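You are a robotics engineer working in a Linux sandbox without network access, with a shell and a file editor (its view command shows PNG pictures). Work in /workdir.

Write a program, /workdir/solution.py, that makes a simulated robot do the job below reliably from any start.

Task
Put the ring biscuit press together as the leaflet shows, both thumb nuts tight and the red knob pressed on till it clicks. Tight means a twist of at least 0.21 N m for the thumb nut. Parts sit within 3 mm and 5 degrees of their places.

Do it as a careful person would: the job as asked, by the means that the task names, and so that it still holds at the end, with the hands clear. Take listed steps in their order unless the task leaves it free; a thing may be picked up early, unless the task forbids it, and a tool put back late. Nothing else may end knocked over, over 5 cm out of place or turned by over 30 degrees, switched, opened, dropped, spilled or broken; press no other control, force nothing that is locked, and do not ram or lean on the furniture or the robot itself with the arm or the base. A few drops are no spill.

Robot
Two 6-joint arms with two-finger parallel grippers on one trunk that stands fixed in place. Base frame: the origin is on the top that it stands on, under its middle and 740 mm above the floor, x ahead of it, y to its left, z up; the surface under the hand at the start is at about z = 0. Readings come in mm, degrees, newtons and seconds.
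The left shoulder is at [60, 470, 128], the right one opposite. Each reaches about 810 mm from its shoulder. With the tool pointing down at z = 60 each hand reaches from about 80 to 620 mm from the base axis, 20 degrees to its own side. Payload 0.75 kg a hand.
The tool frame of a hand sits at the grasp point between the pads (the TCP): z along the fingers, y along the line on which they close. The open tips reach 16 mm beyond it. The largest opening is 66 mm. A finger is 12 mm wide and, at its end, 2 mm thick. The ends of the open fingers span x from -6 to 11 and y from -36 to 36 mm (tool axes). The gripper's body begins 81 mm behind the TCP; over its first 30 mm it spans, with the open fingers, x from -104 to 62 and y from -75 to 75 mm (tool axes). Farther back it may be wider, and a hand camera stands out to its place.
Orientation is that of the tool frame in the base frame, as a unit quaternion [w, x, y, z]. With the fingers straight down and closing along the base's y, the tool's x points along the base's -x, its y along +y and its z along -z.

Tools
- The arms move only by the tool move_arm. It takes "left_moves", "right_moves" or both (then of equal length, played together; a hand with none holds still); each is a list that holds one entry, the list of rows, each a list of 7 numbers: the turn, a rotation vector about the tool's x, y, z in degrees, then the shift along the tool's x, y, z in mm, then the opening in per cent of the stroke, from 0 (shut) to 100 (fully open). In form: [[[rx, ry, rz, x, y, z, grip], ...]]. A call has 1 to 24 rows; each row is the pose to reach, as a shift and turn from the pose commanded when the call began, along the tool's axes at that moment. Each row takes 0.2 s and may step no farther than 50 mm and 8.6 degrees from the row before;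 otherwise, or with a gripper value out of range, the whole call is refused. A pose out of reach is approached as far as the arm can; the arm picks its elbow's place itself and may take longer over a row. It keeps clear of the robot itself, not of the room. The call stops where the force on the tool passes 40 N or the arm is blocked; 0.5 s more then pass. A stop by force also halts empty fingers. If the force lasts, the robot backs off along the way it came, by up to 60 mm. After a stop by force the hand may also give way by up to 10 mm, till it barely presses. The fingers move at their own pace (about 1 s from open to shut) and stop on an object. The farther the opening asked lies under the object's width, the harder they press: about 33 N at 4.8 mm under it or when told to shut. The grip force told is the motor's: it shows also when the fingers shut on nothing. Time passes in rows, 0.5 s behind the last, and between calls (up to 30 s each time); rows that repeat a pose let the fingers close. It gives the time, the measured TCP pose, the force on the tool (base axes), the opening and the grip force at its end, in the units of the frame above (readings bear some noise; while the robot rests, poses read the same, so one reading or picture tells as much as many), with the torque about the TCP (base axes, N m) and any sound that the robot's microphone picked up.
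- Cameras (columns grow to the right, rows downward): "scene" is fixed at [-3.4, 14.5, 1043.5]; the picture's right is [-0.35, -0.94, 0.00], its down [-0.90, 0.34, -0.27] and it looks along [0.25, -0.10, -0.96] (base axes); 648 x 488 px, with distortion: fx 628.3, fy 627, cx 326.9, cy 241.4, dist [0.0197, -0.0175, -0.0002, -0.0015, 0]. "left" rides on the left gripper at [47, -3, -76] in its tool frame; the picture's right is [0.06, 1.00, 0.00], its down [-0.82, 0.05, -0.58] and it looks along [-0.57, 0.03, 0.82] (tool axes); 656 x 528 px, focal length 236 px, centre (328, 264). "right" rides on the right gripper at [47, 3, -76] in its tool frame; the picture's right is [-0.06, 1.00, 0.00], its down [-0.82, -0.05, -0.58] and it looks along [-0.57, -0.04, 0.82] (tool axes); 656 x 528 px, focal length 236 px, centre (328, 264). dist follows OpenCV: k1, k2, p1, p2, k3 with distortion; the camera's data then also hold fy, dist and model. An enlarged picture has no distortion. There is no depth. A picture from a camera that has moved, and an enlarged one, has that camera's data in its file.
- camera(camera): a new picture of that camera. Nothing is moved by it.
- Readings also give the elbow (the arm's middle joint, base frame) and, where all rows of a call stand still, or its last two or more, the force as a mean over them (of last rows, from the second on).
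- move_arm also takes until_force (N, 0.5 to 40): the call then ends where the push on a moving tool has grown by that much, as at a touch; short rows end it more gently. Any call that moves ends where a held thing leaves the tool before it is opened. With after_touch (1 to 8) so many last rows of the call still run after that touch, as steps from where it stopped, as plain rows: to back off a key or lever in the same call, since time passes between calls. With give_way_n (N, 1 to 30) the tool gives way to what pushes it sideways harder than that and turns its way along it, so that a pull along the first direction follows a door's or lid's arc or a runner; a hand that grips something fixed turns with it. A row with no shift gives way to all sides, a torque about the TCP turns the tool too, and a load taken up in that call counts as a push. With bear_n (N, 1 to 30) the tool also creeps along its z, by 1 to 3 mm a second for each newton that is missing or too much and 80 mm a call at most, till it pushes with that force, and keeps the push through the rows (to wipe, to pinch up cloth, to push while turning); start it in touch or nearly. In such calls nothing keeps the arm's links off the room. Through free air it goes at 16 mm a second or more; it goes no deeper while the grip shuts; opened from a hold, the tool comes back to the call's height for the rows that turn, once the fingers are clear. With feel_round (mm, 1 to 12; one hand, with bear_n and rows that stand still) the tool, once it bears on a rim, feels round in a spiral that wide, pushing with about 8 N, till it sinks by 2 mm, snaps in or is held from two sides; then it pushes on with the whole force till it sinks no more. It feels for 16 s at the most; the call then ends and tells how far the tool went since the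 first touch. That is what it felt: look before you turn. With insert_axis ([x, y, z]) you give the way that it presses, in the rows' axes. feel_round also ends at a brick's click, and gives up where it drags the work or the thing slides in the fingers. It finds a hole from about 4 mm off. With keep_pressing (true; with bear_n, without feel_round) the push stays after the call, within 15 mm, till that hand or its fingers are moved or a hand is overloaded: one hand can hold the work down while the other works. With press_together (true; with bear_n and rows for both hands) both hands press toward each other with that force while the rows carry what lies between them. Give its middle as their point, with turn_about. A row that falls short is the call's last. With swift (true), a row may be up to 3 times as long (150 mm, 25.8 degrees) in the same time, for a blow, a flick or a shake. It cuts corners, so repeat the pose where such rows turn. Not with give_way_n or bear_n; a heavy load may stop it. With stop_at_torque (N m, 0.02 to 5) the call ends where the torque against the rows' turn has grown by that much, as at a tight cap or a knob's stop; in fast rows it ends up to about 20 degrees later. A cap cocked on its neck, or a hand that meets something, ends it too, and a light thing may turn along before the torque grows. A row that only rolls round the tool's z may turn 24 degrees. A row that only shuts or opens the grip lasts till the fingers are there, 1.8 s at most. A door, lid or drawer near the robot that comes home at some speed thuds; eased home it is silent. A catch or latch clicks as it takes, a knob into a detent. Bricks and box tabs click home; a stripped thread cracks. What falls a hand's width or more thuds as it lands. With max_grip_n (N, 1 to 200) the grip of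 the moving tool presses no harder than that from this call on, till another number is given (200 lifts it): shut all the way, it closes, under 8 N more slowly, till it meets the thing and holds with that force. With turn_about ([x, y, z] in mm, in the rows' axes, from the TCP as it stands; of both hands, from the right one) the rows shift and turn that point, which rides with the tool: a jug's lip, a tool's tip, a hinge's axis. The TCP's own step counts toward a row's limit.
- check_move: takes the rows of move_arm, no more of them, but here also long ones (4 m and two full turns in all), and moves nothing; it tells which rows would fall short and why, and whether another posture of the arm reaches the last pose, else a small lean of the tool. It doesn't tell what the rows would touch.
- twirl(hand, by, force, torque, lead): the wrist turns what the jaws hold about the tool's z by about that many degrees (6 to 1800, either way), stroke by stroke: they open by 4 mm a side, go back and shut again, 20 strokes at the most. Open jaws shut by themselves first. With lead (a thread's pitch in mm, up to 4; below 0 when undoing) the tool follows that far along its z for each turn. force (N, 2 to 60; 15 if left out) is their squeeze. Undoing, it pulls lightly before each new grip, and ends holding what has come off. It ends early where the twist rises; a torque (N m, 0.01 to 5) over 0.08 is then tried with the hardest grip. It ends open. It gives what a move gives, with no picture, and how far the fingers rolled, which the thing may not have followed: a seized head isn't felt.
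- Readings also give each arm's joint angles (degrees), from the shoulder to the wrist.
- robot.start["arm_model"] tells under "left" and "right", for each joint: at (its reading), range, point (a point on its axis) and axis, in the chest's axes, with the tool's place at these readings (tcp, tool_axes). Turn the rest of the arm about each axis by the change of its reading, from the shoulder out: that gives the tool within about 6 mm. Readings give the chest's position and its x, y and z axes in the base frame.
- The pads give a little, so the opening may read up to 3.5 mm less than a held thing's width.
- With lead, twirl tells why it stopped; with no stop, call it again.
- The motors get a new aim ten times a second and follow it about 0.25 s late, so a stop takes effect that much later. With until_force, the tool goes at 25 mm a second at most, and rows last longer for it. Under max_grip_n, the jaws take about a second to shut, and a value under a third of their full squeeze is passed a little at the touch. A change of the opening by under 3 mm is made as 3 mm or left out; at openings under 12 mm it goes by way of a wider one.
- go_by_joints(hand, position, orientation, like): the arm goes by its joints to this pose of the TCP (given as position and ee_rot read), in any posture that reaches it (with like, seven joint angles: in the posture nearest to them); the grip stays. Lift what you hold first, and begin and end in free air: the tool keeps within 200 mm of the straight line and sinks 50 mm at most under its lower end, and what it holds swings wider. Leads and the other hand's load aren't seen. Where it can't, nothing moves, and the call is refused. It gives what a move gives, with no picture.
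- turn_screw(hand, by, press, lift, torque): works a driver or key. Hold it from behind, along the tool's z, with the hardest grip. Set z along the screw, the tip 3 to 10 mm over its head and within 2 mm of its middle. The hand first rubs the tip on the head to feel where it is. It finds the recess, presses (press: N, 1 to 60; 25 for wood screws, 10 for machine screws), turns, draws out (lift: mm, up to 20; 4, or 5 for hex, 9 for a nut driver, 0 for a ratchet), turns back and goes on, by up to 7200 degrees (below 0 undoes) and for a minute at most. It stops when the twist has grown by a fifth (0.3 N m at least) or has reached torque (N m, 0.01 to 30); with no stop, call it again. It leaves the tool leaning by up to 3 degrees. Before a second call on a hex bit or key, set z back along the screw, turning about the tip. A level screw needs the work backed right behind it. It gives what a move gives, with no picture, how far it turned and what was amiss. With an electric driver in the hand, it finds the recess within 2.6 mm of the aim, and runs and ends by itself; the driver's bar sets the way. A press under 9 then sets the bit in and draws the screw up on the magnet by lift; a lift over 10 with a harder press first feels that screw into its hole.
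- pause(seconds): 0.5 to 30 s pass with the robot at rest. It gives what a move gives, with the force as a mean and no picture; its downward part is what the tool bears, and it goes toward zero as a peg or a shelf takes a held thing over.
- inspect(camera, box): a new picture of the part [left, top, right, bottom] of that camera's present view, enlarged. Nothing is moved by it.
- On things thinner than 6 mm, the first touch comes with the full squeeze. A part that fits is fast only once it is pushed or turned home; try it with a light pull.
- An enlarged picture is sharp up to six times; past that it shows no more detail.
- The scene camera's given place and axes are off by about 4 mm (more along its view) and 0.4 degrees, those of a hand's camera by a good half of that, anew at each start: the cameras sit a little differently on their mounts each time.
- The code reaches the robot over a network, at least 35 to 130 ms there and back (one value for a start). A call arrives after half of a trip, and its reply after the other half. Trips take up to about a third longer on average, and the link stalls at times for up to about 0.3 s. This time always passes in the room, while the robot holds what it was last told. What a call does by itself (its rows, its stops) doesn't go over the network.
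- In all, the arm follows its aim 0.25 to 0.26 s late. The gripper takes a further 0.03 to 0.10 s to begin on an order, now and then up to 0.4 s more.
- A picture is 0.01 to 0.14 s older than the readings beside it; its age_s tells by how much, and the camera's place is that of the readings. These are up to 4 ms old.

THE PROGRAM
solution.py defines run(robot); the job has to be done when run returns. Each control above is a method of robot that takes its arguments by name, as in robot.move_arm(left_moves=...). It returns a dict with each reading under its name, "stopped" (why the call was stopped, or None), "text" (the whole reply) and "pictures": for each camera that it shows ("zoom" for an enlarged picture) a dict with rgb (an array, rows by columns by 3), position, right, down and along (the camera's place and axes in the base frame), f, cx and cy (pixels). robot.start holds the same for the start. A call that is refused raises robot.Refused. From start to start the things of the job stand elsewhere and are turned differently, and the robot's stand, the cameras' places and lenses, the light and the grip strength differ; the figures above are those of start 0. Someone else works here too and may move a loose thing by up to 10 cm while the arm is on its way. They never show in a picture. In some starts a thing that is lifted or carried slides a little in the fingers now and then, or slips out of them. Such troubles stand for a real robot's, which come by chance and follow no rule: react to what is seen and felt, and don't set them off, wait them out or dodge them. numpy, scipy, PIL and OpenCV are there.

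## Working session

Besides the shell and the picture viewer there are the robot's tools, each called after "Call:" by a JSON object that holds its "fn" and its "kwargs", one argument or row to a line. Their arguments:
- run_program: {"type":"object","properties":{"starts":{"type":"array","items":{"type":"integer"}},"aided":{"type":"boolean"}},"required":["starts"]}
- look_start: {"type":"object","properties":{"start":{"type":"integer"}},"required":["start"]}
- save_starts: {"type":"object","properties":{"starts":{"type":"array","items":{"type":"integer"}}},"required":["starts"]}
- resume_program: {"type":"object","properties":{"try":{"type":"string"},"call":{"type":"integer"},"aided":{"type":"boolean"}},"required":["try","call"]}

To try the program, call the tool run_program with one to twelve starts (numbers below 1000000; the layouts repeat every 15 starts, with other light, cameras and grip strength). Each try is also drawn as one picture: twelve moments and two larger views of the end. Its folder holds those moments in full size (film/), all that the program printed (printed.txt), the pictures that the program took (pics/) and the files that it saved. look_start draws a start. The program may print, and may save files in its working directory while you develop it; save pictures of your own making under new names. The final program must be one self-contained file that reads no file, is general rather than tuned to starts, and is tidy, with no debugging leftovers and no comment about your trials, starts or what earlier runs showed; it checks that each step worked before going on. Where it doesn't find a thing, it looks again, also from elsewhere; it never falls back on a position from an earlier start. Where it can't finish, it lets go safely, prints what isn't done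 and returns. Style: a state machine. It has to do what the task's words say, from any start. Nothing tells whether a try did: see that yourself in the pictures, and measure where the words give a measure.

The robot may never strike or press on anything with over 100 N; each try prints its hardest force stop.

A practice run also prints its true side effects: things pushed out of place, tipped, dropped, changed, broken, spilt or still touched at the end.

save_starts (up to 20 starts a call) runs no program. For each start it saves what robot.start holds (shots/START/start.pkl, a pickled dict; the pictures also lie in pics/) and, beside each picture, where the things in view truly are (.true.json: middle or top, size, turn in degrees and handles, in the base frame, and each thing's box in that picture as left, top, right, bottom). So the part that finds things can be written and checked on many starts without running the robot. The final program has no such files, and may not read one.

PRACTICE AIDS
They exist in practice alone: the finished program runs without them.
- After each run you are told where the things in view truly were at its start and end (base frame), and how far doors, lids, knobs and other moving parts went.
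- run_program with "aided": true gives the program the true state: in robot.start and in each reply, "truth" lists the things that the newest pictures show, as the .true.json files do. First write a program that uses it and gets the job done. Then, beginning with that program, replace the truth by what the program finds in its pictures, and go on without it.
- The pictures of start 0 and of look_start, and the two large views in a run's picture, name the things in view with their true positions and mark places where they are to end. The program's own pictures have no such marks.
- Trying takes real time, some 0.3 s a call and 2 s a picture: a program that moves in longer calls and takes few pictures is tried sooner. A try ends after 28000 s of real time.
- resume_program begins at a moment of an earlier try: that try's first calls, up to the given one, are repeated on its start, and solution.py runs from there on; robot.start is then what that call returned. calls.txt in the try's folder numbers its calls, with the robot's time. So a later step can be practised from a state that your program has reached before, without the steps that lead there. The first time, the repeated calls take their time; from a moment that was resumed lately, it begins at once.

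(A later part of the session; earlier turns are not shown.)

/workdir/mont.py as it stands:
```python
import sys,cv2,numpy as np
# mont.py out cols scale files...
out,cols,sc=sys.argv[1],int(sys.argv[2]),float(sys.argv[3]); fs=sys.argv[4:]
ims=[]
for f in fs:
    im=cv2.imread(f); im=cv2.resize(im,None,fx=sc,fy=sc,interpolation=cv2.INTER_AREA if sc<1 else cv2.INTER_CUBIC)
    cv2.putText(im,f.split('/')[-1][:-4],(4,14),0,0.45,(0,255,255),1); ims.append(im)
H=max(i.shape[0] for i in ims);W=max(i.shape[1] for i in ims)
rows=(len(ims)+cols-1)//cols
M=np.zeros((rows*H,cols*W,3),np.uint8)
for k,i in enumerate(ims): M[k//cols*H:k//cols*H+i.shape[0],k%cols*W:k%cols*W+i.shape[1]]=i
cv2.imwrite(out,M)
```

```bash
cd /workdir; grep -h "_knob \[" runs/033_start104/log.txt runs/033_start123/log.txt | cut -c1-170; grep -B8 -A10 "STATE set_aside" runs/033_start106/log.txt | cut -c1-200; python mont.py view/p.png 3 0.8 $(ls runs/033_start104/f*check_hold_knob.jpg runs/033_start123/f*check_hold_knob.jpg runs/033_start108/f*check_hold_knob.jpg runs/033_start104/f*inspect_part_knob.jpg runs/033_start123/f*inspect_part_knob.jpg| head -6)
```

```text
[441 793s 2010]   fit f094_inspect_part_knob ['right'] score 0.37 n 406 shift [ 2.09  4.63 -2.58] turn [-0.34 -0.02 -1.91] sd [0.07 0.1  0.28 4.87 0.82 0.88]
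[447 802s 2021]   fit f095_check_hold_knob ['right'] score 0.37 n 470 shift [-1.52 -0.07  1.62] turn [0.27 1.72 0.01] sd [0.05 0.12 0.2  4.83 0.78 1.05]
[447 802s 2021]   fit f095_check_hold_knob ['right'] score 0.36 n 468 shift [-1.92 -1.9   7.93] turn [0.34 1.69 0.39] sd [0.04 0.11 0.21 2.9  0.48 0.68]
[447 802s 2022]   fit f095_check_hold_knob ['right'] score 0.34 n 466 shift [-2.32 -3.22 13.79] turn [0.4  1.94 0.49] sd [0.04 0.09 0.22 2.9  0.48 0.69]
[447 802s 2022]   fit f095_check_hold_knob ['right'] score 0.35 n 417 shift [-4.28 -0.38  9.33] turn [0.38 1.84 0.5 ] sd [0.06 0.16 0.37 2.91 0.49 0.7 ]
[447 802s 2023]   fit f095_check_hold_knob ['right'] score 0.19 n 231 shift [-10.01   0.52   4.66] turn [ 2.32 14.63  3.4 ] sd [0.09 0.19 0.45 1.91 1.11 3.7 ]
[447 802s 2023]   fit f095_check_hold_knob ['right'] score 0.21 n 218 shift [-8.48  0.74  2.55] turn [0.52 2.95 0.72] sd [0.07 0.18 0.43 1.95 1.3  3.76]
[447 802s 2024]   fit f095_check_hold_knob ['right'] score 0.19 n 215 shift [-7.53  0.63  2.65] turn [-1.48 -9.32 -2.26] sd [0.09 0.21 0.48 1.97 1.53 3.78]
[447 802s 2024]   fit f095_check_hold_knob ['right'] score 0.20 n 137 shift [-7.3   1.17 -0.77] turn [ 0.18  0.04 -0.01] sd [0.32 0.31 0.88 3.43 5.07 4.07]
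[447 802s 2025]   fit f095_check_hold_knob ['right'] score 0.24 n 177 shift [-6.45  2.59  0.95] turn [-1.98 -8.01 -1.95] sd [0.08 0.18 0.35 3.04 1.48 3.8 ]
[447 802s 2025]   fit f095_check_hold_knob ['right'] score 0.20 n 264 shift [-5.   -1.31  7.59] turn [0.86 3.29 0.67] sd [0.05 0.16 0.26 2.65 1.29 2.86]
[447 802s 2026]   fit f095_check_hold_knob ['right'] score 0.27 n 306 shift [-2.29 -2.04  8.93] turn [0.34 6.79 3.6 ] sd [0.05 0.09 0.25 3.42 1.05 1.83]
[447 802s 2026]   fit f095_check_hold_knob ['right'] score 0.25 n 300 shift [ 1.23  1.53 -3.3 ] turn [ 2.02 10.15  2.88] sd [0.11 0.16 0.41 3.85 1.02 0.69]
[447 802s 2026]   fit f095_check_hold_knob ['right'] score 0.33 n 386 shift [-1.25 -0.44  3.06] turn [ 3.18 15.94  3.56] sd [0.05 0.09 0.19 3.87 0.66 0.87]
[447 802s 2027]   fit f095_check_hold_knob ['right'] score 0.34 n 384 shift [-1.5  -0.55  1.98] turn [0.3  1.64 0.27] sd [0.05 0.1  0.18 3.87 0.64 0.86]
[447 802s 2027]   fit f095_check_hold_knob ['right'] score 0.38 n 470 shift [-1.95  0.29  0.77] turn [ -2.67 -12.54  -3.64] sd [0.04 0.09 0.19 3.87 0.64 0.86]
[447 802s 2028]   fit f095_check_hold_knob ['right'] score 0.33 n 478 shift [-2.53  0.6   0.78] turn [ -5.6  -26.78  -7.27] sd [0.05 0.09 0.22 3.87 0.64 0.85]
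[447 802s 2028]   fit f095_check_hold_knob ['right'] score 0.17 n 372 shift [ -5.73   3.63 -10.85] turn [-1.15 -3.53 -1.26] sd [0.09 0.16 0.33 2.64 0.53 3.07]
[447 802s 2029]   fit f095_check_hold_knob ['right'] score 0.16 n 436 shift [-7.78  2.11 -3.28] turn [4.36 5.55 2.41] sd [0.08 0.13 0.31 1.22 1.06 3.73]
[447 802s 2029]   fit f095_check_hold_knob ['right'] score 0.15 n 354 shift [-7.71  3.35 -0.57] turn [ 0.41 15.59  4.24] sd [0.06 0.14 0.26 0.91 0.99 3.85]
[447 802s 2029]   fit f095_check_hold_knob ['right'] score 0.18 n 407 shift [-8.96  3.07  0.73] turn [-2.57  2.54  1.16] sd [0.06 0.14 0.25 0.94 0.96 3.84]
[447 802s 2030]   fit f095_check_hold_knob ['right'] score 0.19 n 410 shift [-10.19   1.83   0.54] turn [  0.66 -12.96  -4.02] sd [0.05 0.14 0.25 0.84 1.36 3.74]
[447 802s 2030]   fit f095_check_hold_knob ['right'] score 0.19 n 407 shift [-10.94   2.59   1.78] turn [-10.72 -26.06  -5.25] sd [0.06 0.14 0.25 0.96 0.79 3.89]
[447 802s 2030]   fit f095_check_hold_knob ['right'] score 0.12 n 432 shift [-12.59   3.26  -1.75] turn [0.72 3.62 0.95] sd [0.08 0.16 0.38 3.28 1.25 2.06]
[453 826s 2060]   fit f096_align_knob ['right', 'left'] score 0.55 n 206 shift [ 0.24 -0.95  0.68] turn [ 1.63  1.33 -0.09] sd [0.29 0.37 0.18 0.63 0.75 4.99]
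[453 826s 2061]   fit f096_align_knob ['right', 'left'] score 0.55 n 207 shift [ 0.11 -0.78  7.6 ] turn [ 1.63  1.34 -0.01] sd [0.22 0.33 0.16 0.62 0.74 3.  ]
[453 826s 2063]   fit f096_align_knob ['right', 'left'] score 0.30 n 205 shift [ 5.98 -5.89 -7.46] turn [-1.84 -0.29 -1.18] sd [0.26 0.38 0.22 2.13 2.34 2.87]
[453 826s 2064]   fit f096_align_knob ['right', 'left'] score 0.26 n 186 shift [ 3.72 -4.8  -9.78] turn [-6.74 -6.23 -0.97] sd [0.38 0.52 0.24 2.82 2.99 2.37]
[453 826s 2066]   fit f096_align_knob ['right', 'left'] score 0.31 n 193 shift [ 3.7  -3.51 -8.22] turn [-3.35 -3.59  0.86] sd [0.28 0.39 0.2  2.99 2.9  1.71]
[453 826s 2067]   fit f096_align_knob ['right', 'left'] score 0.33 n 198 shift [ 2.54 -2.02 -6.69] turn [ 2.84  2.87 -0.41] sd [0.28 0.39 0.2  2.92 2.85 1.52]
[453 826s 2068]   fit f096_align_knob ['right', 'left'] score 0.27 n 222 shift [ 4.15 -4.98 -5.9 ] turn [-0.12 -0.44 -0.8 ] sd [0.28 0.39 0.19 2.83 2.82 1.71]
[453 826s 2068]   fit f096_align_knob ['right', 'left'] score 0.29 n 193 shift [ 3.15 -5.22 -4.57] turn [-1.71 -3.07 -1.43] sd [0.32 0.49 0.18 2.53 2.52 2.75]
[453 826s 2069]   fit f096_align_knob ['right', 'left'] score 0.32 n 189 shift [ 3.33 -4.79 -1.92] turn [-1.73 -2.06 -0.19] sd [0.34 0.4  0.19 2.08 2.01 3.08]
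[453 826s 2070]   fit f096_align_knob ['right', 'left'] score 0.52 n 209 shift [ 3.1  -2.21  1.33] turn [-17.65 -18.14   0.04] sd [0.23 0.26 0.13 0.65 0.82 3.99]
[453 826s 2070]   fit f096_align_knob ['right', 'left'] score 0.55 n 210 shift [ 1.36 -2.06  1.2 ] turn [-8.14 -8.62  0.01] sd [0.23 0.33 0.16 0.58 0.81 4.  ]
[453 826s 2071]   fit f096_align_knob ['right', 'left'] score 0.54 n 207 shift [ 0.47 -0.23  0.88] turn [ 2.13  1.89 -0.01] sd [0.29 0.38 0.16 0.6  0.69 4.  ]
[453 826s 2071]   fit f096_align_knob ['right', 'left'] score 0.55 n 207 shift [-1.02  0.32 -0.18] turn [12.18 11.88 -0.05] sd [0.22 0.33 0.17 0.63 0.74 4.  ]
[453 826s 2073]   fit f096_align_knob ['right', 'left'] score 0.34 n 284 shift [ 7.14 -4.99 -9.53] turn [10.72 10.17  0.1 ] sd [0.26 0.29 0.14 0.97 1.04 3.85]
[453 826s 2074]   fit f096_align_knob ['right', 'left'] score 0.29 n 241 shift [-4.77  5.41 -6.32] turn [2.07 0.05 1.4 ] sd [0.29 0.38 0.2  2.16 2.14 2.98]
[453 826s 2075]   fit f096_align_knob ['right', 'left'] score 0.28 n 252 shift [ 0.15 -0.22 -9.73] turn [-5.66 -5.51 -0.24] sd [0.26 0.37 0.14 2.68 2.74 1.8 ]
[453 826s 2077]   fit f096_align_knob ['right', 'left'] score 0.29 n 217 shift [-1.08  2.02 -9.69] turn [-6.2  -6.44  1.44] sd [0.26 0.4  0.17 2.95 2.84 1.23]
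[453 826s 2078]   fit f096_align_knob ['right', 'left'] score 0.30 n 235 shift [ -0.28   0.49 -10.85] turn [-0.74 -0.72  0.65] sd [0.3  0.43 0.16 2.9  2.86 1.35]
[453 826s 2079]   fit f096_align_knob ['right', 'left'] score 0.28 n 243 shift [ -0.74   1.39 -12.85] turn [8.59 8.84 1.76] sd [0.26 0.36 0.16 2.97 2.81 1.2 ]
[453 826s 2080]   fit f096_align_knob ['right', 'left'] score 0.25 n 260 shift [ -0.87   0.08 -15.13] turn [ 5.59  5.02 -0.89] sd [0.27 0.32 0.17 2.71 2.79 1.85]
[453 826s 2081]   fit f096_align_knob ['right', 'left'] score 0.26 n 281 shift [ -1.32  -0.58 -14.17] turn [-0.62 -0.01  0.42] sd [0.28 0.39 0.2  2.19 2.12 3.01]
[465 854s 2125]   fit f098_verify_knob ['right', 'left'] score 0.59 n 233 shift [-0.04  0.14  0.61] turn [ 0.71 -0.48  0.  ] sd [0.23 0.35 0.16 0.55 0.56 1.5 ]
[477 836s 2076]   fit f099_inspect_part_knob ['right'] score 0.44 n 408 shift [ 2.83  9.05 -0.69] turn [-0.56  0.66  1.32] sd [0.11 0.06 0.27 4.63 0.28 1.88]
[483 845s 2089]   fit f100_check_hold_knob ['right'] score 0.40 n 341 shift [-0.47 -0.19 -0.21] turn [ 0.02  0.06 -0.1 ] sd [0.1  0.14 0.22 4.65 0.34 1.84]
[483 845s 2089]   fit f100_check_hold_knob ['right'] score 0.40 n 341 shift [-0.5  -0.08  6.69] turn [ 0.02  0.24 -0.07] sd [0.11 0.07 0.2  2.8  0.31 1.11]
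[483 845s 2090]   fit f100_check_hold_knob ['right'] score 0.39 n 341 shift [-0.49  0.02 13.61] turn [ 0.    0.31 -0.03] sd [0.11 0.07 0.2  2.8  0.31 1.11]
[483 845s 2091]   fit f100_check_hold_knob ['right'] score 0.34 n 302 shift [ 1.73 -1.17 10.34] turn [-0.54 -1.04  1.4 ] sd [0.14 0.14 0.37 2.77 0.57 1.17]
[483 845s 2091]   fit f100_check_hold_knob ['right'] score 0.23 n 203 shift [ -5.4   -2.14 -12.74] turn [ 0.03 10.32  0.46] sd [0.22 0.18 0.55 3.38 0.77 2.42]
[483 845s 2092]   fit f100_check_hold_knob ['right'] score 0.18 n 259 shift [-8.72 -0.7  -3.2 ] turn [  0.8  -16.26   0.78] sd [0.25 0.15 0.48 3.71 0.68 1.65]
[483 845s 2092]   fit f100_check_hold_knob ['right'] score 0.21 n 190 shift [ -2.73  -3.07 -11.01] turn [  1.14 -11.66   0.91] sd [0.29 0.21 0.7  3.13 1.02 2.88]
[483 845s 2092]   fit f100_check_hold_knob ['right'] score 0.20 n 164 shift [-13.98  -2.37   1.4 ] turn [ 0.47 -0.88  0.19] sd [0.22 0.29 0.63 3.86 7.4  3.98]
[483 845s 2093]   fit f100_check_hold_knob ['right'] score 0.21 n 172 shift [ -1.47  -0.75 -15.52] turn [0.4  1.68 0.02] sd [0.31 0.2  0.59 2.69 1.29 3.99]
[483 845s 2093]   fit f100_check_hold_knob ['right'] score 0.14 n 193 shift [-3.58 -1.43 -7.87] turn [-0.73 -4.54  0.14] sd [0.4  0.19 0.75 1.43 1.18 3.99]
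[483 845s 2093]   fit f100_check_hold_knob ['right'] score 0.35 n 304 shift [-1.41  1.25 -0.84] turn [-1.08 30.51 -0.38] sd [0.15 0.15 0.34 3.24 0.34 2.37]
[483 845s 2094]   fit f100_check_hold_knob ['right'] score 0.33 n 359 shift [-3.19 -0.47  6.22] turn [-1.3  26.56  0.33] sd [0.08 0.1  0.33 3.63 0.43 1.69]
[483 845s 2094]   fit f100_check_hold_knob ['right'] score 0.40 n 341 shift [-1.41 -0.19  0.8 ] turn [-0.48 15.07 -0.26] sd [0.11 0.07 0.21 3.72 0.32 1.48]
[483 845s 2095]   fit f100_check_hold_knob ['right'] score 0.40 n 341 shift [-0.48 -0.19 -0.22] turn [ 0.04  0.09 -0.1 ] sd [0.11 0.07 0.21 3.72 0.32 1.48]
[483 845s 2095]   fit f100_check_hold_knob ['right'] score 0.28 n 482 shift [-2.9   0.6   1.66] turn [ 0.08 -5.36  0.57] sd [0.08 0.13 0.21 3.91 0.3  0.92]
[483 845s 2095]   fit f100_check_hold_knob ['right'] score 0.29 n 422 shift [ 0.89 -0.11 -5.95] turn [  0.35 -10.48   0.4 ] sd [0.11 0.08 0.3  4.   0.41 0.33]
[483 845s 2096]   fit f100_check_hold_knob ['right'] score 0.19 n 371 shift [  4.66  -1.01 -10.78] turn [-1.39 -0.86 -3.34] sd [0.15 0.12 0.32 3.7  0.48 1.63]
[483 845s 2096]   fit f100_check_hold_knob ['right'] score 0.17 n 377 shift [  0.81  -0.48 -16.56] turn [-0.33 -2.35 -0.51] sd [0.32 0.17 0.48 3.26 0.53 2.43]
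[483 845s 2097]   fit f100_check_hold_knob ['right'] score 0.21 n 389 shift [  2.5   -0.33 -18.41] turn [-0.77  1.38 -0.53] sd [0.17 0.14 0.31 2.37 0.5  3.3 ]
[483 845s 2097]   fit f100_check_hold_knob ['right'] score 0.16 n 409 shift [-10.88  -2.45   0.26] turn [1.25 0.02 0.49] sd [0.1  0.09 0.2  1.52 0.36 3.73]
[483 845s 2097]   fit f100_check_hold_knob ['right'] score 0.15 n 474 shift [-11.32  -1.61  -0.91] turn [4.17 2.86 0.28] sd [0.08 0.1  0.2  0.58 0.45 3.99]
[483 845s 2098]   fit f100_check_hold_knob ['right'] score 0.23 n 403 shift [ 2.03 -2.97 12.37] turn [ 2.94  3.99 -0.69] sd [0.14 0.07 0.25 0.92 0.72 3.91]
[483 845s 2098]   fit f100_check_hold_knob ['right'] score 0.21 n 433 shift [ -1.87  -1.36 -15.35] turn [-2.19 29.04  0.87] sd [0.21 0.17 0.37 3.18 0.42 2.44]
[489 871s 2134]   fit f101_align_knob ['right', 'left'] score 0.56 n 209 shift [ 1.45 -1.02  0.15] turn [ 0.6   0.71 -0.09] sd [0.32 0.28 0.15 0.67 0.62 4.99]
[489 871s 2135]   fit f101_align_knob ['right', 'left'] score 0.56 n 207 shift [ 1.41 -1.01  7.13] turn [0.55 0.88 0.01] sd [0.28 0.26 0.15 0.65 0.58 3.  ]
[489 871s 2135]   fit f101_align_knob ['right', 'left'] score 0.56 n 211 shift [ 1.34 -1.05 14.1 ] turn [0.42 0.69 0.01] sd [0.28 0.26 0.16 0.65 0.61 3.  ]
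[496 881s 2155]   fit f103_verify_knob ['right', 'left'] score 0.59 n 225 shift [1.1  1.04 0.9 ] turn [-0.4   0.41  0.  ] sd [0.33 0.18 0.19 0.67 0.62 1.5 ]
[200 368s 1203]    move l 7 to [328.36 236.22 126.9 ] err [ 0.01 -0.09 -1.68] [0.12 0.13 0.02] F [-0.4  1.7 -3.8] w 16.3
[200 368s 1203] STATE check_hold ('sleeve', -1)
[201 368s 1205]   fit f051_check_hold_sleeve ['left'] score 0.97 n 138 shift [-0.41 -0.37 -0.04] turn [ 1.02 -1.08  0.01] sd [0.6  0.78 0.11 0.78 0.61 5.  ]
[201 368s 1205]   fit f051_check_hold_sleeve ['left'] score 0.98 n 137 shift [0.03 0.04 6.94] turn [ 1.15 -1.18  0.01] sd [0.36 0.47 0.11 0.84 0.65 3.  ]
[201 368s 1206]   fit f051_check_hold_sleeve ['left'] score 0.98 n 137 shift [ 0.03  0.04 13.93] turn [ 1.16 -1.19  0.01] sd [0.36 0.47 0.12 0.84 0.65 3.  ]
[201 368s 1206]   fit f051_check_hold_sleeve ['left'] score 0.59 n 195 shift [0.08 0.12 8.54] turn [ 1.62 -1.55  0.  ] sd [0.29 0.38 0.24 0.92 0.71 3.  ]
[201 368s 1206]   in hand: pad [ 0.31 -0.08 68.83] axis [-0.85 -0.   -0.52]
[201 368s 1206] STATE carry ('sleeve', -1)
[201 368s 1207] STATE set_aside ('sleeve', -1)
[201 368s 1207] STATE carry ('sleeve', -1)
[202 372s 1213]    move l 6 to [435.22 290.23 111.83] err [-0.64 -0.86  3.8 ] [-0.44  0.16 -0.14] F [-4.3  3.4  0.3] w 16.3
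[202 372s 1213] STATE put_down ('sleeve', -1)
[203 372s 1215]   fit f052_put_down_sleeve ['left'] score 0.98 n 138 shift [-0.09 -0.09 -0.03] turn [ 0.11 -0.06  0.  ] sd [0.48 0.86 0.11 0.85 0.48 5.  ]
[203 372s 1215]   fit f052_put_down_sleeve ['left'] score 0.98 n 138 shift [-0.09 -0.05  6.96] turn [ 0.16 -0.09  0.  ] sd [0.29 0.52 0.12 0.92 0.52 3.  ]
[203 372s 1215]   fit f052_put_down_sleeve ['left'] score 0.98 n 138 shift [-0.11 -0.04 13.95] turn [ 0.17 -0.09  0.  ] sd [0.29 0.52 0.12 0.93 0.52 3.  ]
[203 372s 1216]   fit f052_put_down_sleeve ['left'] score 0.61 n 194 shift [0.03 0.19 8.58] turn [ 0.53 -0.29  0.  ] sd [0.24 0.43 0.19 1.07 0.59 3.  ]
[204 375s 1220]    move l 6 to [435.31 290.32  75.86] err [ 0.94 -0.39 -1.21] [-0.06 -0.29 -0.04] F [ 0.2 -1.5  3. ] w 16.3
[205 376s 1223]    move l 3 to [435.31 290.32  66.36] err [0.35 0.33 2.52] [ 0.03 -0.13 -0.05] F [ 0.2 -2.5  5.6] w 16.3
[207 379s 1226]    move l 3 to [416.51 257.39  92.  ] err [ 0.17  1.29 -1.77] [0.15 0.03 0.25] F [-0.5  1.7 -2.3] w 26.6
```

View /workdir/view/p.png

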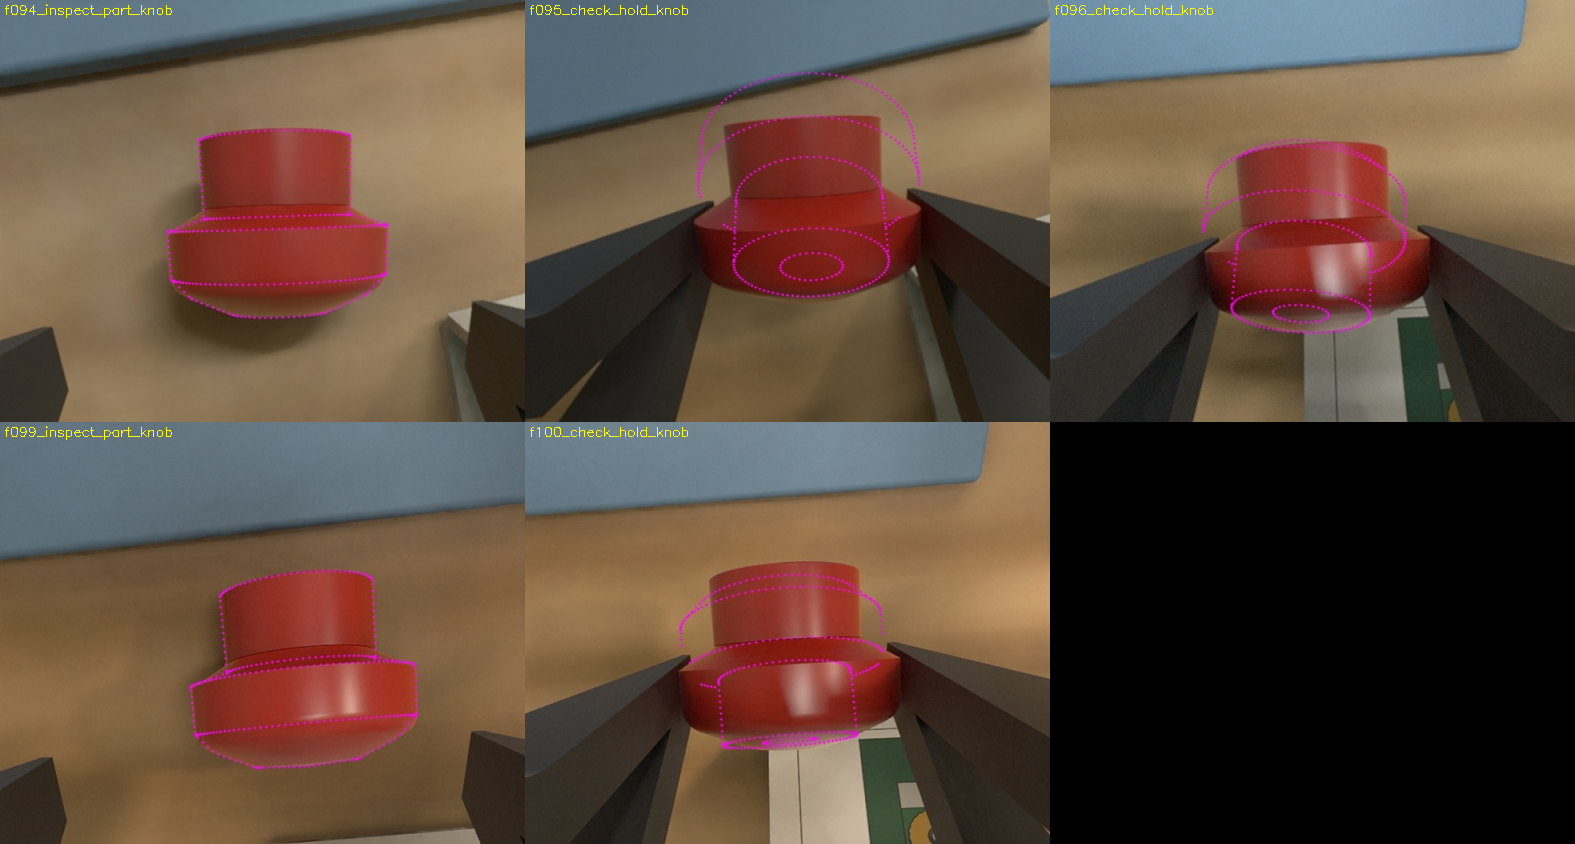

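```bash
cd /workdir; export OMP_NUM_THREADS=1 OPENBLAS_NUM_THREADS=1; cat exp/fits.py; cat src/d_fit.py | sed -n 100,276p
```

```text
# helpers to replay saved fits
exec(open('/workdir/exp/ck.py').read())
G['DEV']['quiet']=1
def unbare(d):
    rgb=cv2.imdecode(d['jpg'],cv2.IMREAD_COLOR); valid=cv2.imdecode(d['valid'],0)
    S=[Body('finger',Pose(s[0],s[1]),Hull(s[2],beyond=-10)) if len(s)==3 else Balls(*s) for s in d['screens']]
    v=View(rgb,Pose(d['R'],d['p']),d['f'],d['c'],S+[b for b in FIXTURES if b.distance(d['p'])>60],valid); v.who=d['who']; v.tag=d['tag']; return v
def loadfit(path):
    d=pickle.load(open(path,'rb')); mk=lambda B:[Body(k,Pose(R,p)) for k,R,p in B]
    V=[unbare(v) for v in d['views']]; B=mk(d['bodies']); O=mk(d['others'])
    if any(o.kind=='stand' for o in O) is False: pass
    return types.SimpleNamespace(views=V,bodies=B,others=O,motion=Pose(*d['motion']),score=d['score'],a=d['a'])
def world_of(O):
    w=World()
    for i,b in enumerate(O):
        if b.kind=='stand': w.stand=b
        elif b.kind not in KINDS: w.others.append(b)
        elif w.stand and w.on_stand(b) and angle(b.pose.axis,Z)<4 and abs(b.pose.p[2]-KINDS[b.kind].seat)<9: w.placed[(b.kind,i)]=b
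        else: w.loose.append(b)
    return w
            len(poses), 3, -1).swapaxes(0, 1)
        depth = np.maximum(depth, 1)
        return u / depth, v / depth

    def paint(self, name, bodies):
        """How well each pixel fits a colour, but for those that known parts, or the stand, account for."""
        paint = self.paints[name] / np.float32(255)
        for body in [body for body in bodies if body.kind in (*KINDS, 'stand')]:
            for solid in body.shape.solids[2 * (body.kind == 'stand' and name != 'green'):]:
                points = body.pose(solid.rims(1.5))
                if self.camera.local(points)[:, 2].min() > 20:
                    cv2.fillConvexPoly(paint, cv2.convexHull(np.int32(self.project(points))), 0.1)
        return paint

    def response(self, u, v, bins, blur):
        """How clear an edge there is within about blur pixels of each point, for a bin of its normal's direction."""
        halvings = int(np.clip(np.round(np.log2(blur)), 0, 4))
        maps = self.maps[halvings]
        u, v = (u + 0.5) / 2 ** halvings - 0.5, (v + 0.5) / 2 ** halvings - 0.5
        u[(v < 0) | (v > maps.shape[1] - 1)] = -9
        v += bins * maps.shape[1]
        return cv2.remap(maps.reshape(-1, maps.shape[2]), u, v, cv2.INTER_NEAREST, borderValue=64) / np.float32(255)

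    def project(self, points):
        local = self.camera.local(points)
        return self.centre + self.f * local[..., :2] / np.maximum(local[..., 2:], 1e-3)

    def reach(self, pixels, height):
        """Where the lines of sight through pixels come down to a height."""
        rays = np.column_stack([(pixels - self.centre) / self.f, np.ones(len(pixels))]) @ self.camera.R.T
        return self.camera.p + rays * (self.camera.p[2] - height) / np.maximum(-rays[:, 2:], 1e-3)

    def hidden(self, points, bodies):
        """Which points lie behind one of the bodies or the arms."""
        return np.logical_or.reduce([body.blocks(points, self.camera.p) for body in [*bodies, *self.screens]]
                                    + [~self.inside(self.project(points))])

    def inside(self, pixels, margin=2):
        size = np.array(self.valid.shape[::-1])
        within = np.all((pixels >= margin) & (pixels < size - 1 - margin), -1)
        index = np.clip(pixels, 0, size - 1).astype(int)
        return within & (self.valid[index[..., 1], index[..., 0]] > 0)

    def scale(self, point):
        """Millimetres to the pixel at a point."""
        return max(self.camera.local(point)[2], 20.0) / self.f

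    def outline(self, bodies, others=(), step=5.0):
        """Visible edge points of bodies: their places, pixels and normals in the picture."""
        eye, found = self.camera.p, []
        for body in bodies:
            spacing = max(step * self.scale(body.middle), 0.5)
            points, tangents, outs = body.shape.edges(body.pose.local(eye), spacing)
            found.append((body.pose(points), tangents @ body.pose.R.T, outs @ body.pose.R.T))
        points, tangents, outs = [np.concatenate(part) for part in zip(*found)]
        keep = self.inside(self.project(points)) & (self.camera.local(points)[:, 2] > 10)
        points, tangents, lifted = points[keep], tangents[keep], (points + 0.25 * outs)[keep]
        for body in [*bodies, *others, *self.screens]:
            keep = ~body.blocks(lifted, eye)
            points, tangents, lifted = points[keep], tangents[keep], lifted[keep]
        pixels = self.project(points)
        along = unit(self.project(points + 0.05 * tangents) - pixels)
        return points, pixels, np.stack([-along[:, 1], along[:, 0]], 1)

    def slopes(self, points, normals, pivot):
        """How far edge points move along their normals in the picture with a shift and a turn about a pivot."""
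        local = self.camera.local(points)
        slope = np.column_stack([normals, -np.sum(normals * local[:, :2], 1) / local[:, 2]])
        pull = (slope * self.f / local[:, 2:]) @ self.camera.R.T
        return np.hstack([pull, np.radians(np.cross(points - pivot, pull))])

    def contrast(self, pixels, normals, reach):
        """Edge strength along each normal, at offsets -reach ... reach pixels."""
        offsets = np.arange(-reach - 1, reach + 2, dtype=float)
        line = pixels[:, None] + normals[:, None] * offsets[None, :, None]
        along = np.stack([normals[:, 1], -normals[:, 0]], 1)[:, None]
        tone = sum(cv2.remap(self.tone, (line + along * t).astype(np.float32), None, cv2.INTER_LINEAR,
                             borderMode=cv2.BORDER_REPLICATE) for t in (-1.5, 0, 1.5)) * (TONE_STEP / 3)
        return np.linalg.norm(tone[:, 2:] - tone[:, :-2], axis=2) * self.inside(line[:, 1:-1], 1)

    def match(self, pixels, normals, spread):
        """For each edge point the offset to the likeliest edge in the picture, and how clear that edge is."""
        reach = int(np.ceil(2.2 * spread)) + 2
        strength = self.contrast(pixels, normals, reach)
        before, here, after = strength[:, :-2], strength[:, 1:-1], strength[:, 2:]
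        peak = (here >= before) & (here > after)
        offsets = np.arange(1 - reach, reach) + 0.5 * (after - before) / np.maximum(2 * here - before - after, 1e-6)
        clear = np.where(peak, here ** 2 / (here ** 2 + EDGE ** 2), 0)
        best = np.argmax(clear * np.exp(-0.5 * (np.where(peak, offsets, 0) / spread) ** 2), 1)
        rows = np.arange(len(pixels))
        return np.where(peak[rows, best], offsets[rows, best], 0), clear[rows, best]


class Fit:
    """A rigid motion that lays bodies on their edges in pictures. The score is the share of edge points that agree;
    doubt is the covariance of the shift (mm) and turn (degrees) at the pivot."""

    def __init__(self, motion=Pose(), score=0.0, count=0, doubt=None, pivot=None):
        self.motion, self.score, self.count, self.doubt, self.pivot = motion, score, count, doubt, pivot
        self.worth = score * count / (count + 20)


def within(shift, turn, axes=np.eye(3)):
    """The covariance of a pose that may be off by a shift and a turn, each one number or one for each axis."""
    spread = np.kron(np.eye(2), axes) * np.concatenate([np.broadcast_to(shift, 3), np.broadcast_to(turn, 3)])
    return spread @ spread.T


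def motion_of(change, pivot):
    return Pose().turned(rot(change[..., 3:]), pivot).shifted(change[..., :3])


def change_of(motion, pivot):
    return np.concatenate([motion(pivot) - pivot, rotvec(motion.R)])


def refine(views, bodies, others, doubt, pivot, motion=Pose(), spreads=(3, 2, 1.5, 1, 1)):
    """Refine the common pose of bodies, beginning at a motion; spreads are the search widths in pixels."""
    prior, fit = np.linalg.inv(doubt), Fit()
    for spread in spreads:
        moved, centre, seen = [body.moved(motion) for body in bodies], motion(pivot), []
        for view in views:
            points, pixels, normals = view.outline(moved, others)
            if len(points):
                seen.append((view.slopes(points, normals, centre), *view.match(pixels, normals, spread)))
        if sum(len(part[1]) for part in seen) < 12:
            return Fit()
        slopes, offsets, clear = [np.concatenate(part) for part in zip(*seen)]
        so_far, change = change_of(motion, pivot), np.zeros(6)
        for _ in range(4):
            weights = clear / (1 + ((offsets - slopes @ change) / (0.6 * spread)) ** 2) ** 2 / (2 + 2 * spread ** 2)
            normal = (slopes.T * weights) @ slopes + prior
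            change = np.linalg.solve(normal, slopes.T @ (weights * offsets) - prior @ so_far)
        motion = motion_of(change, centre) @ motion
        agree = clear * np.exp(-0.5 * ((offsets - slopes @ change) / 0.9) ** 2)
        fit = Fit(motion, float(agree.mean()), len(agree), np.linalg.inv(normal), pivot)
    return fit


def locate(views, bodies, others, doubt, pivot=None):
    """Fit bodies whose pose is in doubt: a swarm of poses is bred on ever finer edge maps, and its best are refined."""
    pivot = bodies[0].middle if pivot is None else pivot
    outlines = [(view, *outline) for view in views for outline in [view.outline(bodies, others)] if len(outline[0])]
    count = sum(len(points) for _, points, _, _ in outlines)
    if count < 12:
        return Fit()
    slopes = np.vstack([view.slopes(points, normals, pivot) for view, points, _, normals in outlines])
    metric, prior, skip = slopes.T @ slopes / count, np.linalg.inv(doubt), count // 200 + 1
    random, swarm = np.random.default_rng(0), np.zeros((1, 6))
    blur = np.sqrt(np.trace(metric @ doubt))
    jitter = 1.5 * doubt
    for blur in np.geomspace(np.clip(blur / 2.5, 1.5, 16), 1.2, 6):
        young = swarm[random.integers(len(swarm), size=1200)]
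        swarm = np.vstack([swarm, young + random.normal(size=young.shape) @ np.linalg.cholesky(jitter).T])
        motions = motion_of(swarm, pivot)
        scores = sum(view.response(*view.cast(motions, points[::skip]), bins_of(*normals[::skip].T), blur).sum(1)
                     for view, points, _, normals in outlines) * skip / count
        swarm = swarm[np.argsort(0.004 * np.sum(swarm @ prior * swarm, 1) - scores)[:40]]
        jitter = np.linalg.inv(2 * prior + 2 * metric / blur ** 2)
    starts = [np.zeros(6)]
    for change in swarm:
        if all((change - start) @ metric @ (change - start) > 2 for start in starts) and len(starts) < 4:
            starts.append(change)
    fits = [refine(views, bodies, others, doubt, pivot, motion_of(start, pivot)) for start in starts]
    return max(fits, key=lambda fit: fit.worth)


def relocate(views, body, others, doubt, guesses, expected):
    """Fit a body from other guesses at its motion. The expected fit stands unless one of these is clearly better."""
    best, bar = expected, expected.worth + 0.06
    for guess in guesses:
        fit = locate(views, [body.moved(guess)], others, doubt)
        if fit.worth > bar:
            best, bar, fit.motion = fit, fit.worth, fit.motion @ guess
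    return best
```

```bash
cd /workdir && wc -l src/*.py solution.py && cat build.sh
```

```text
23:30 run 029 (12 starts at once, final build): 76,77,78,87 ok; 7 "simulator could not run", 83 cut off in first survey (cause unknown; peak RSS was 419 MB each). Cut memory to 312 MB (in_bands, int16 tone); src_v2 = before that. exp/t_mem.py, exp/monitor.sh
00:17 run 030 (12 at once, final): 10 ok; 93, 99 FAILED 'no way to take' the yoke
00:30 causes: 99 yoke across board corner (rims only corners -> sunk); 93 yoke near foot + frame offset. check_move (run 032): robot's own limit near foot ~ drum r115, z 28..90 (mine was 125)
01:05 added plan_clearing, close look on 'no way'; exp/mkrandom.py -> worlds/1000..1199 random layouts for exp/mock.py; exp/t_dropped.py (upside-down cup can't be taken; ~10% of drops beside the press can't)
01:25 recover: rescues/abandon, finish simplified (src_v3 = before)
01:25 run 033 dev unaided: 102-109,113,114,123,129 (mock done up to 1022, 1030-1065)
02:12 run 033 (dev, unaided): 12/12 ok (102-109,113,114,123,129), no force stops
   140 src/a_geom.py
   211 src/b_shapes.py
    66 src/c_parts.py
   276 src/d_fit.py
   277 src/d_search.py
    79 src/e_kin.py
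    75 src/f_model.py
   149 src/g_arm.py
   433 src/h_plan.py
   116 src/i_rig.py
   650 src/x_job.py
   139 src/y_dev.py
     2 src/z_run.py
  2624 solution.py
  5237 total
#!/bin/bash
# ./build.sh            -> final solution.py ; ./build.sh dev [extra files] -> with logging
cd /workdir
if [ "$1" = dev ]; then shift; cat src/[a-x]_*.py src/y_dev.py "$@" exp/trace.py > solution.py
else cat src/[a-x]_*.py src/z_run.py > solution.py; fi
python -m py_compile solution.py
```

```bash
cd /workdir && cat src/c_parts.py
```

```text
# ---------------------------------------------------------------- the press and its parts (mm)

POST_X, POST_TOP, PITCH = 62.0, 200.0, 1.25


def stand_shape():
    shape = Shape().plate(190, 110, 19, fillet=3.5, feet=2.6).turned([(27.3, 19), (33, 19), (33, 22.8), (27.3, 22.8)])
    for x in (-POST_X, POST_X):
        shape.turned([(0, 19), (9, 19), (9, 75), (5, 75), (5, 181.5), (3.9, 181.5), (3.9, 197.5), (2.9, POST_TOP),
                      (0, POST_TOP)], (x, 0), smooth=(5, 6))
    return shape


SHAPES = {
    'stand': stand_shape(),
    'dish': Shape().turned([(0, 0), (25, 0), (25, 18), (22, 18), (22, 3), (0, 3)]),
    'yoke': Shape().plate(156, 58, 10, [(-POST_X, 5.5), (0, 24), (POST_X, 5.5)]),
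    'cup': Shape().turned([(15.5, 0), (23.5, 0), (23.5, 14), (28, 14), (28, 23), (21.7, 23), (20.6, 21.5),
                           (20.6, 3.5), (15.5, 3.5)]),
    'die': Shape().turned([(16.6, 0), (20, 0), (20, 4.4), (16.6, 4.4)])
                  .turned([(0, 0), (5.8, 0), (5.8, 30), (0, 30)]),
    'barrel': Shape().turned([(18.2, 0), (20, 0), (20, 88), (18.2, 88)]),
    'plunger': Shape().turned([(0, 0), (17.2, 0), (17.2, 15), (5, 15), (5, 127), (3.8, 128), (0, 128)]),
    'sleeve': Shape().turned([(5.5, 0), (9, 0), (9, 85), (5.5, 85)]),
    'bridge': Shape().plate(156, 30, 12, [(-POST_X, 5.5), (0, 6), (POST_X, 5.5)]),
    'nut': Shape().turned([(4.2, 1), (5.2, 0), (7.8, 0), (7.8, 5.7), (13.9, 5.7), (13.9, 16), (4.2, 16)]),
    'knob': Shape().turned([(5.7, 0), (14, 0), (14, 13.5), (21, 15.5), (21, 24.3), (17.5, 28), (10, 31.3), (0, 32),
                            (0, 12), (5.7, 12)], smooth=(5, 6)),
    'peg': Shape().turned([(0, 0), (5, 0), (5, 22), (0, 22)]),
    'board': Shape().plate(220, 220, 8, fillet=1.5),
    'leaflet': Hull(np.array([(x, y, z) for x, z in ((-96, 0), (57, 265), (96, 0)) for y in (-210, 210)])),
}


class Kind:
    """How a part is handled. seat: the height of its bottom when it is put in place. width: what the fingers span.
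    holds: heights of the pads on it, or for a plate places along it, best first. gates: heights over the seat
    where it has to find a hole or a post. lean: the range of the tool's tilt from its axis when it is put in place.
    rests: tilts at which it may be put down. fall: how far it may drop down the posts by itself.
    slide: the room that is left under it while it is carried, since it may slide in the fingers.
    mirror: the height about which it looks much the same both ways up, though it has a right one."""

    def __init__(self, seat, width, holds, gates, lean=(0, 100), rests=(0,), fall=0.0, slide=0.0, mirror=None,
                 reversible=False, plate=False):
        self.seat, self.width, self.holds, self.gates, self.lean = seat, width, holds, gates, lean
        self.rests, self.fall, self.slide, self.mirror = rests, fall, slide, mirror
        self.reversible, self.plate = reversible, plate


KINDS = {
    'dish': Kind(19, 50, (14, 17, 9), (4,), rests=(0, 90), mirror=9),
    'yoke': Kind(75, 58, (0, -8, 8, -16, 16), (125, 107), (-45, 45), fall=70, reversible=True, plate=True),
    'cup': Kind(71, 56, (24.5, 26, 19), (14,), rests=(0, 72)),
    'die': Kind(74.5, 11.6, (27, 24), (19.5,), rests=(0, 61)),
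    'barrel': Kind(79, 40, (66, 55, 44, 76), (25, 15), rests=(0, 90), slide=20, reversible=True),
    'plunger': Kind(104.5, 10, (85, 100, 75), (62.5,), rests=(0, 96), slide=20),
    'sleeve': Kind(85, 18, (68, 55, 43), (115, 97), rests=(0, 90), slide=20, reversible=True),
    'bridge': Kind(170, 30, (0, -8, 8), (62.5, 30, 12), (-45, 45), reversible=True, plate=True),
    'nut': Kind(189, 27.6, (12, 14, 10, 6), (11,), (0, 70), rests=(0, 90), mirror=10.85),
    'knob': Kind(222, 42, (21, 19), (10.5,), (0, 120), rests=(0, 95)),
}
NUT_TRAVEL = 7.0
LEAFLET_ORDER = [('dish', 0), ('yoke', 0), ('cup', 0), ('die', 0), ('barrel', 0), ('plunger', 0), ('sleeve', -1),
                 ('sleeve', 1), ('bridge', 0), ('nut', -1), ('nut', 1), ('knob', 0)]
```

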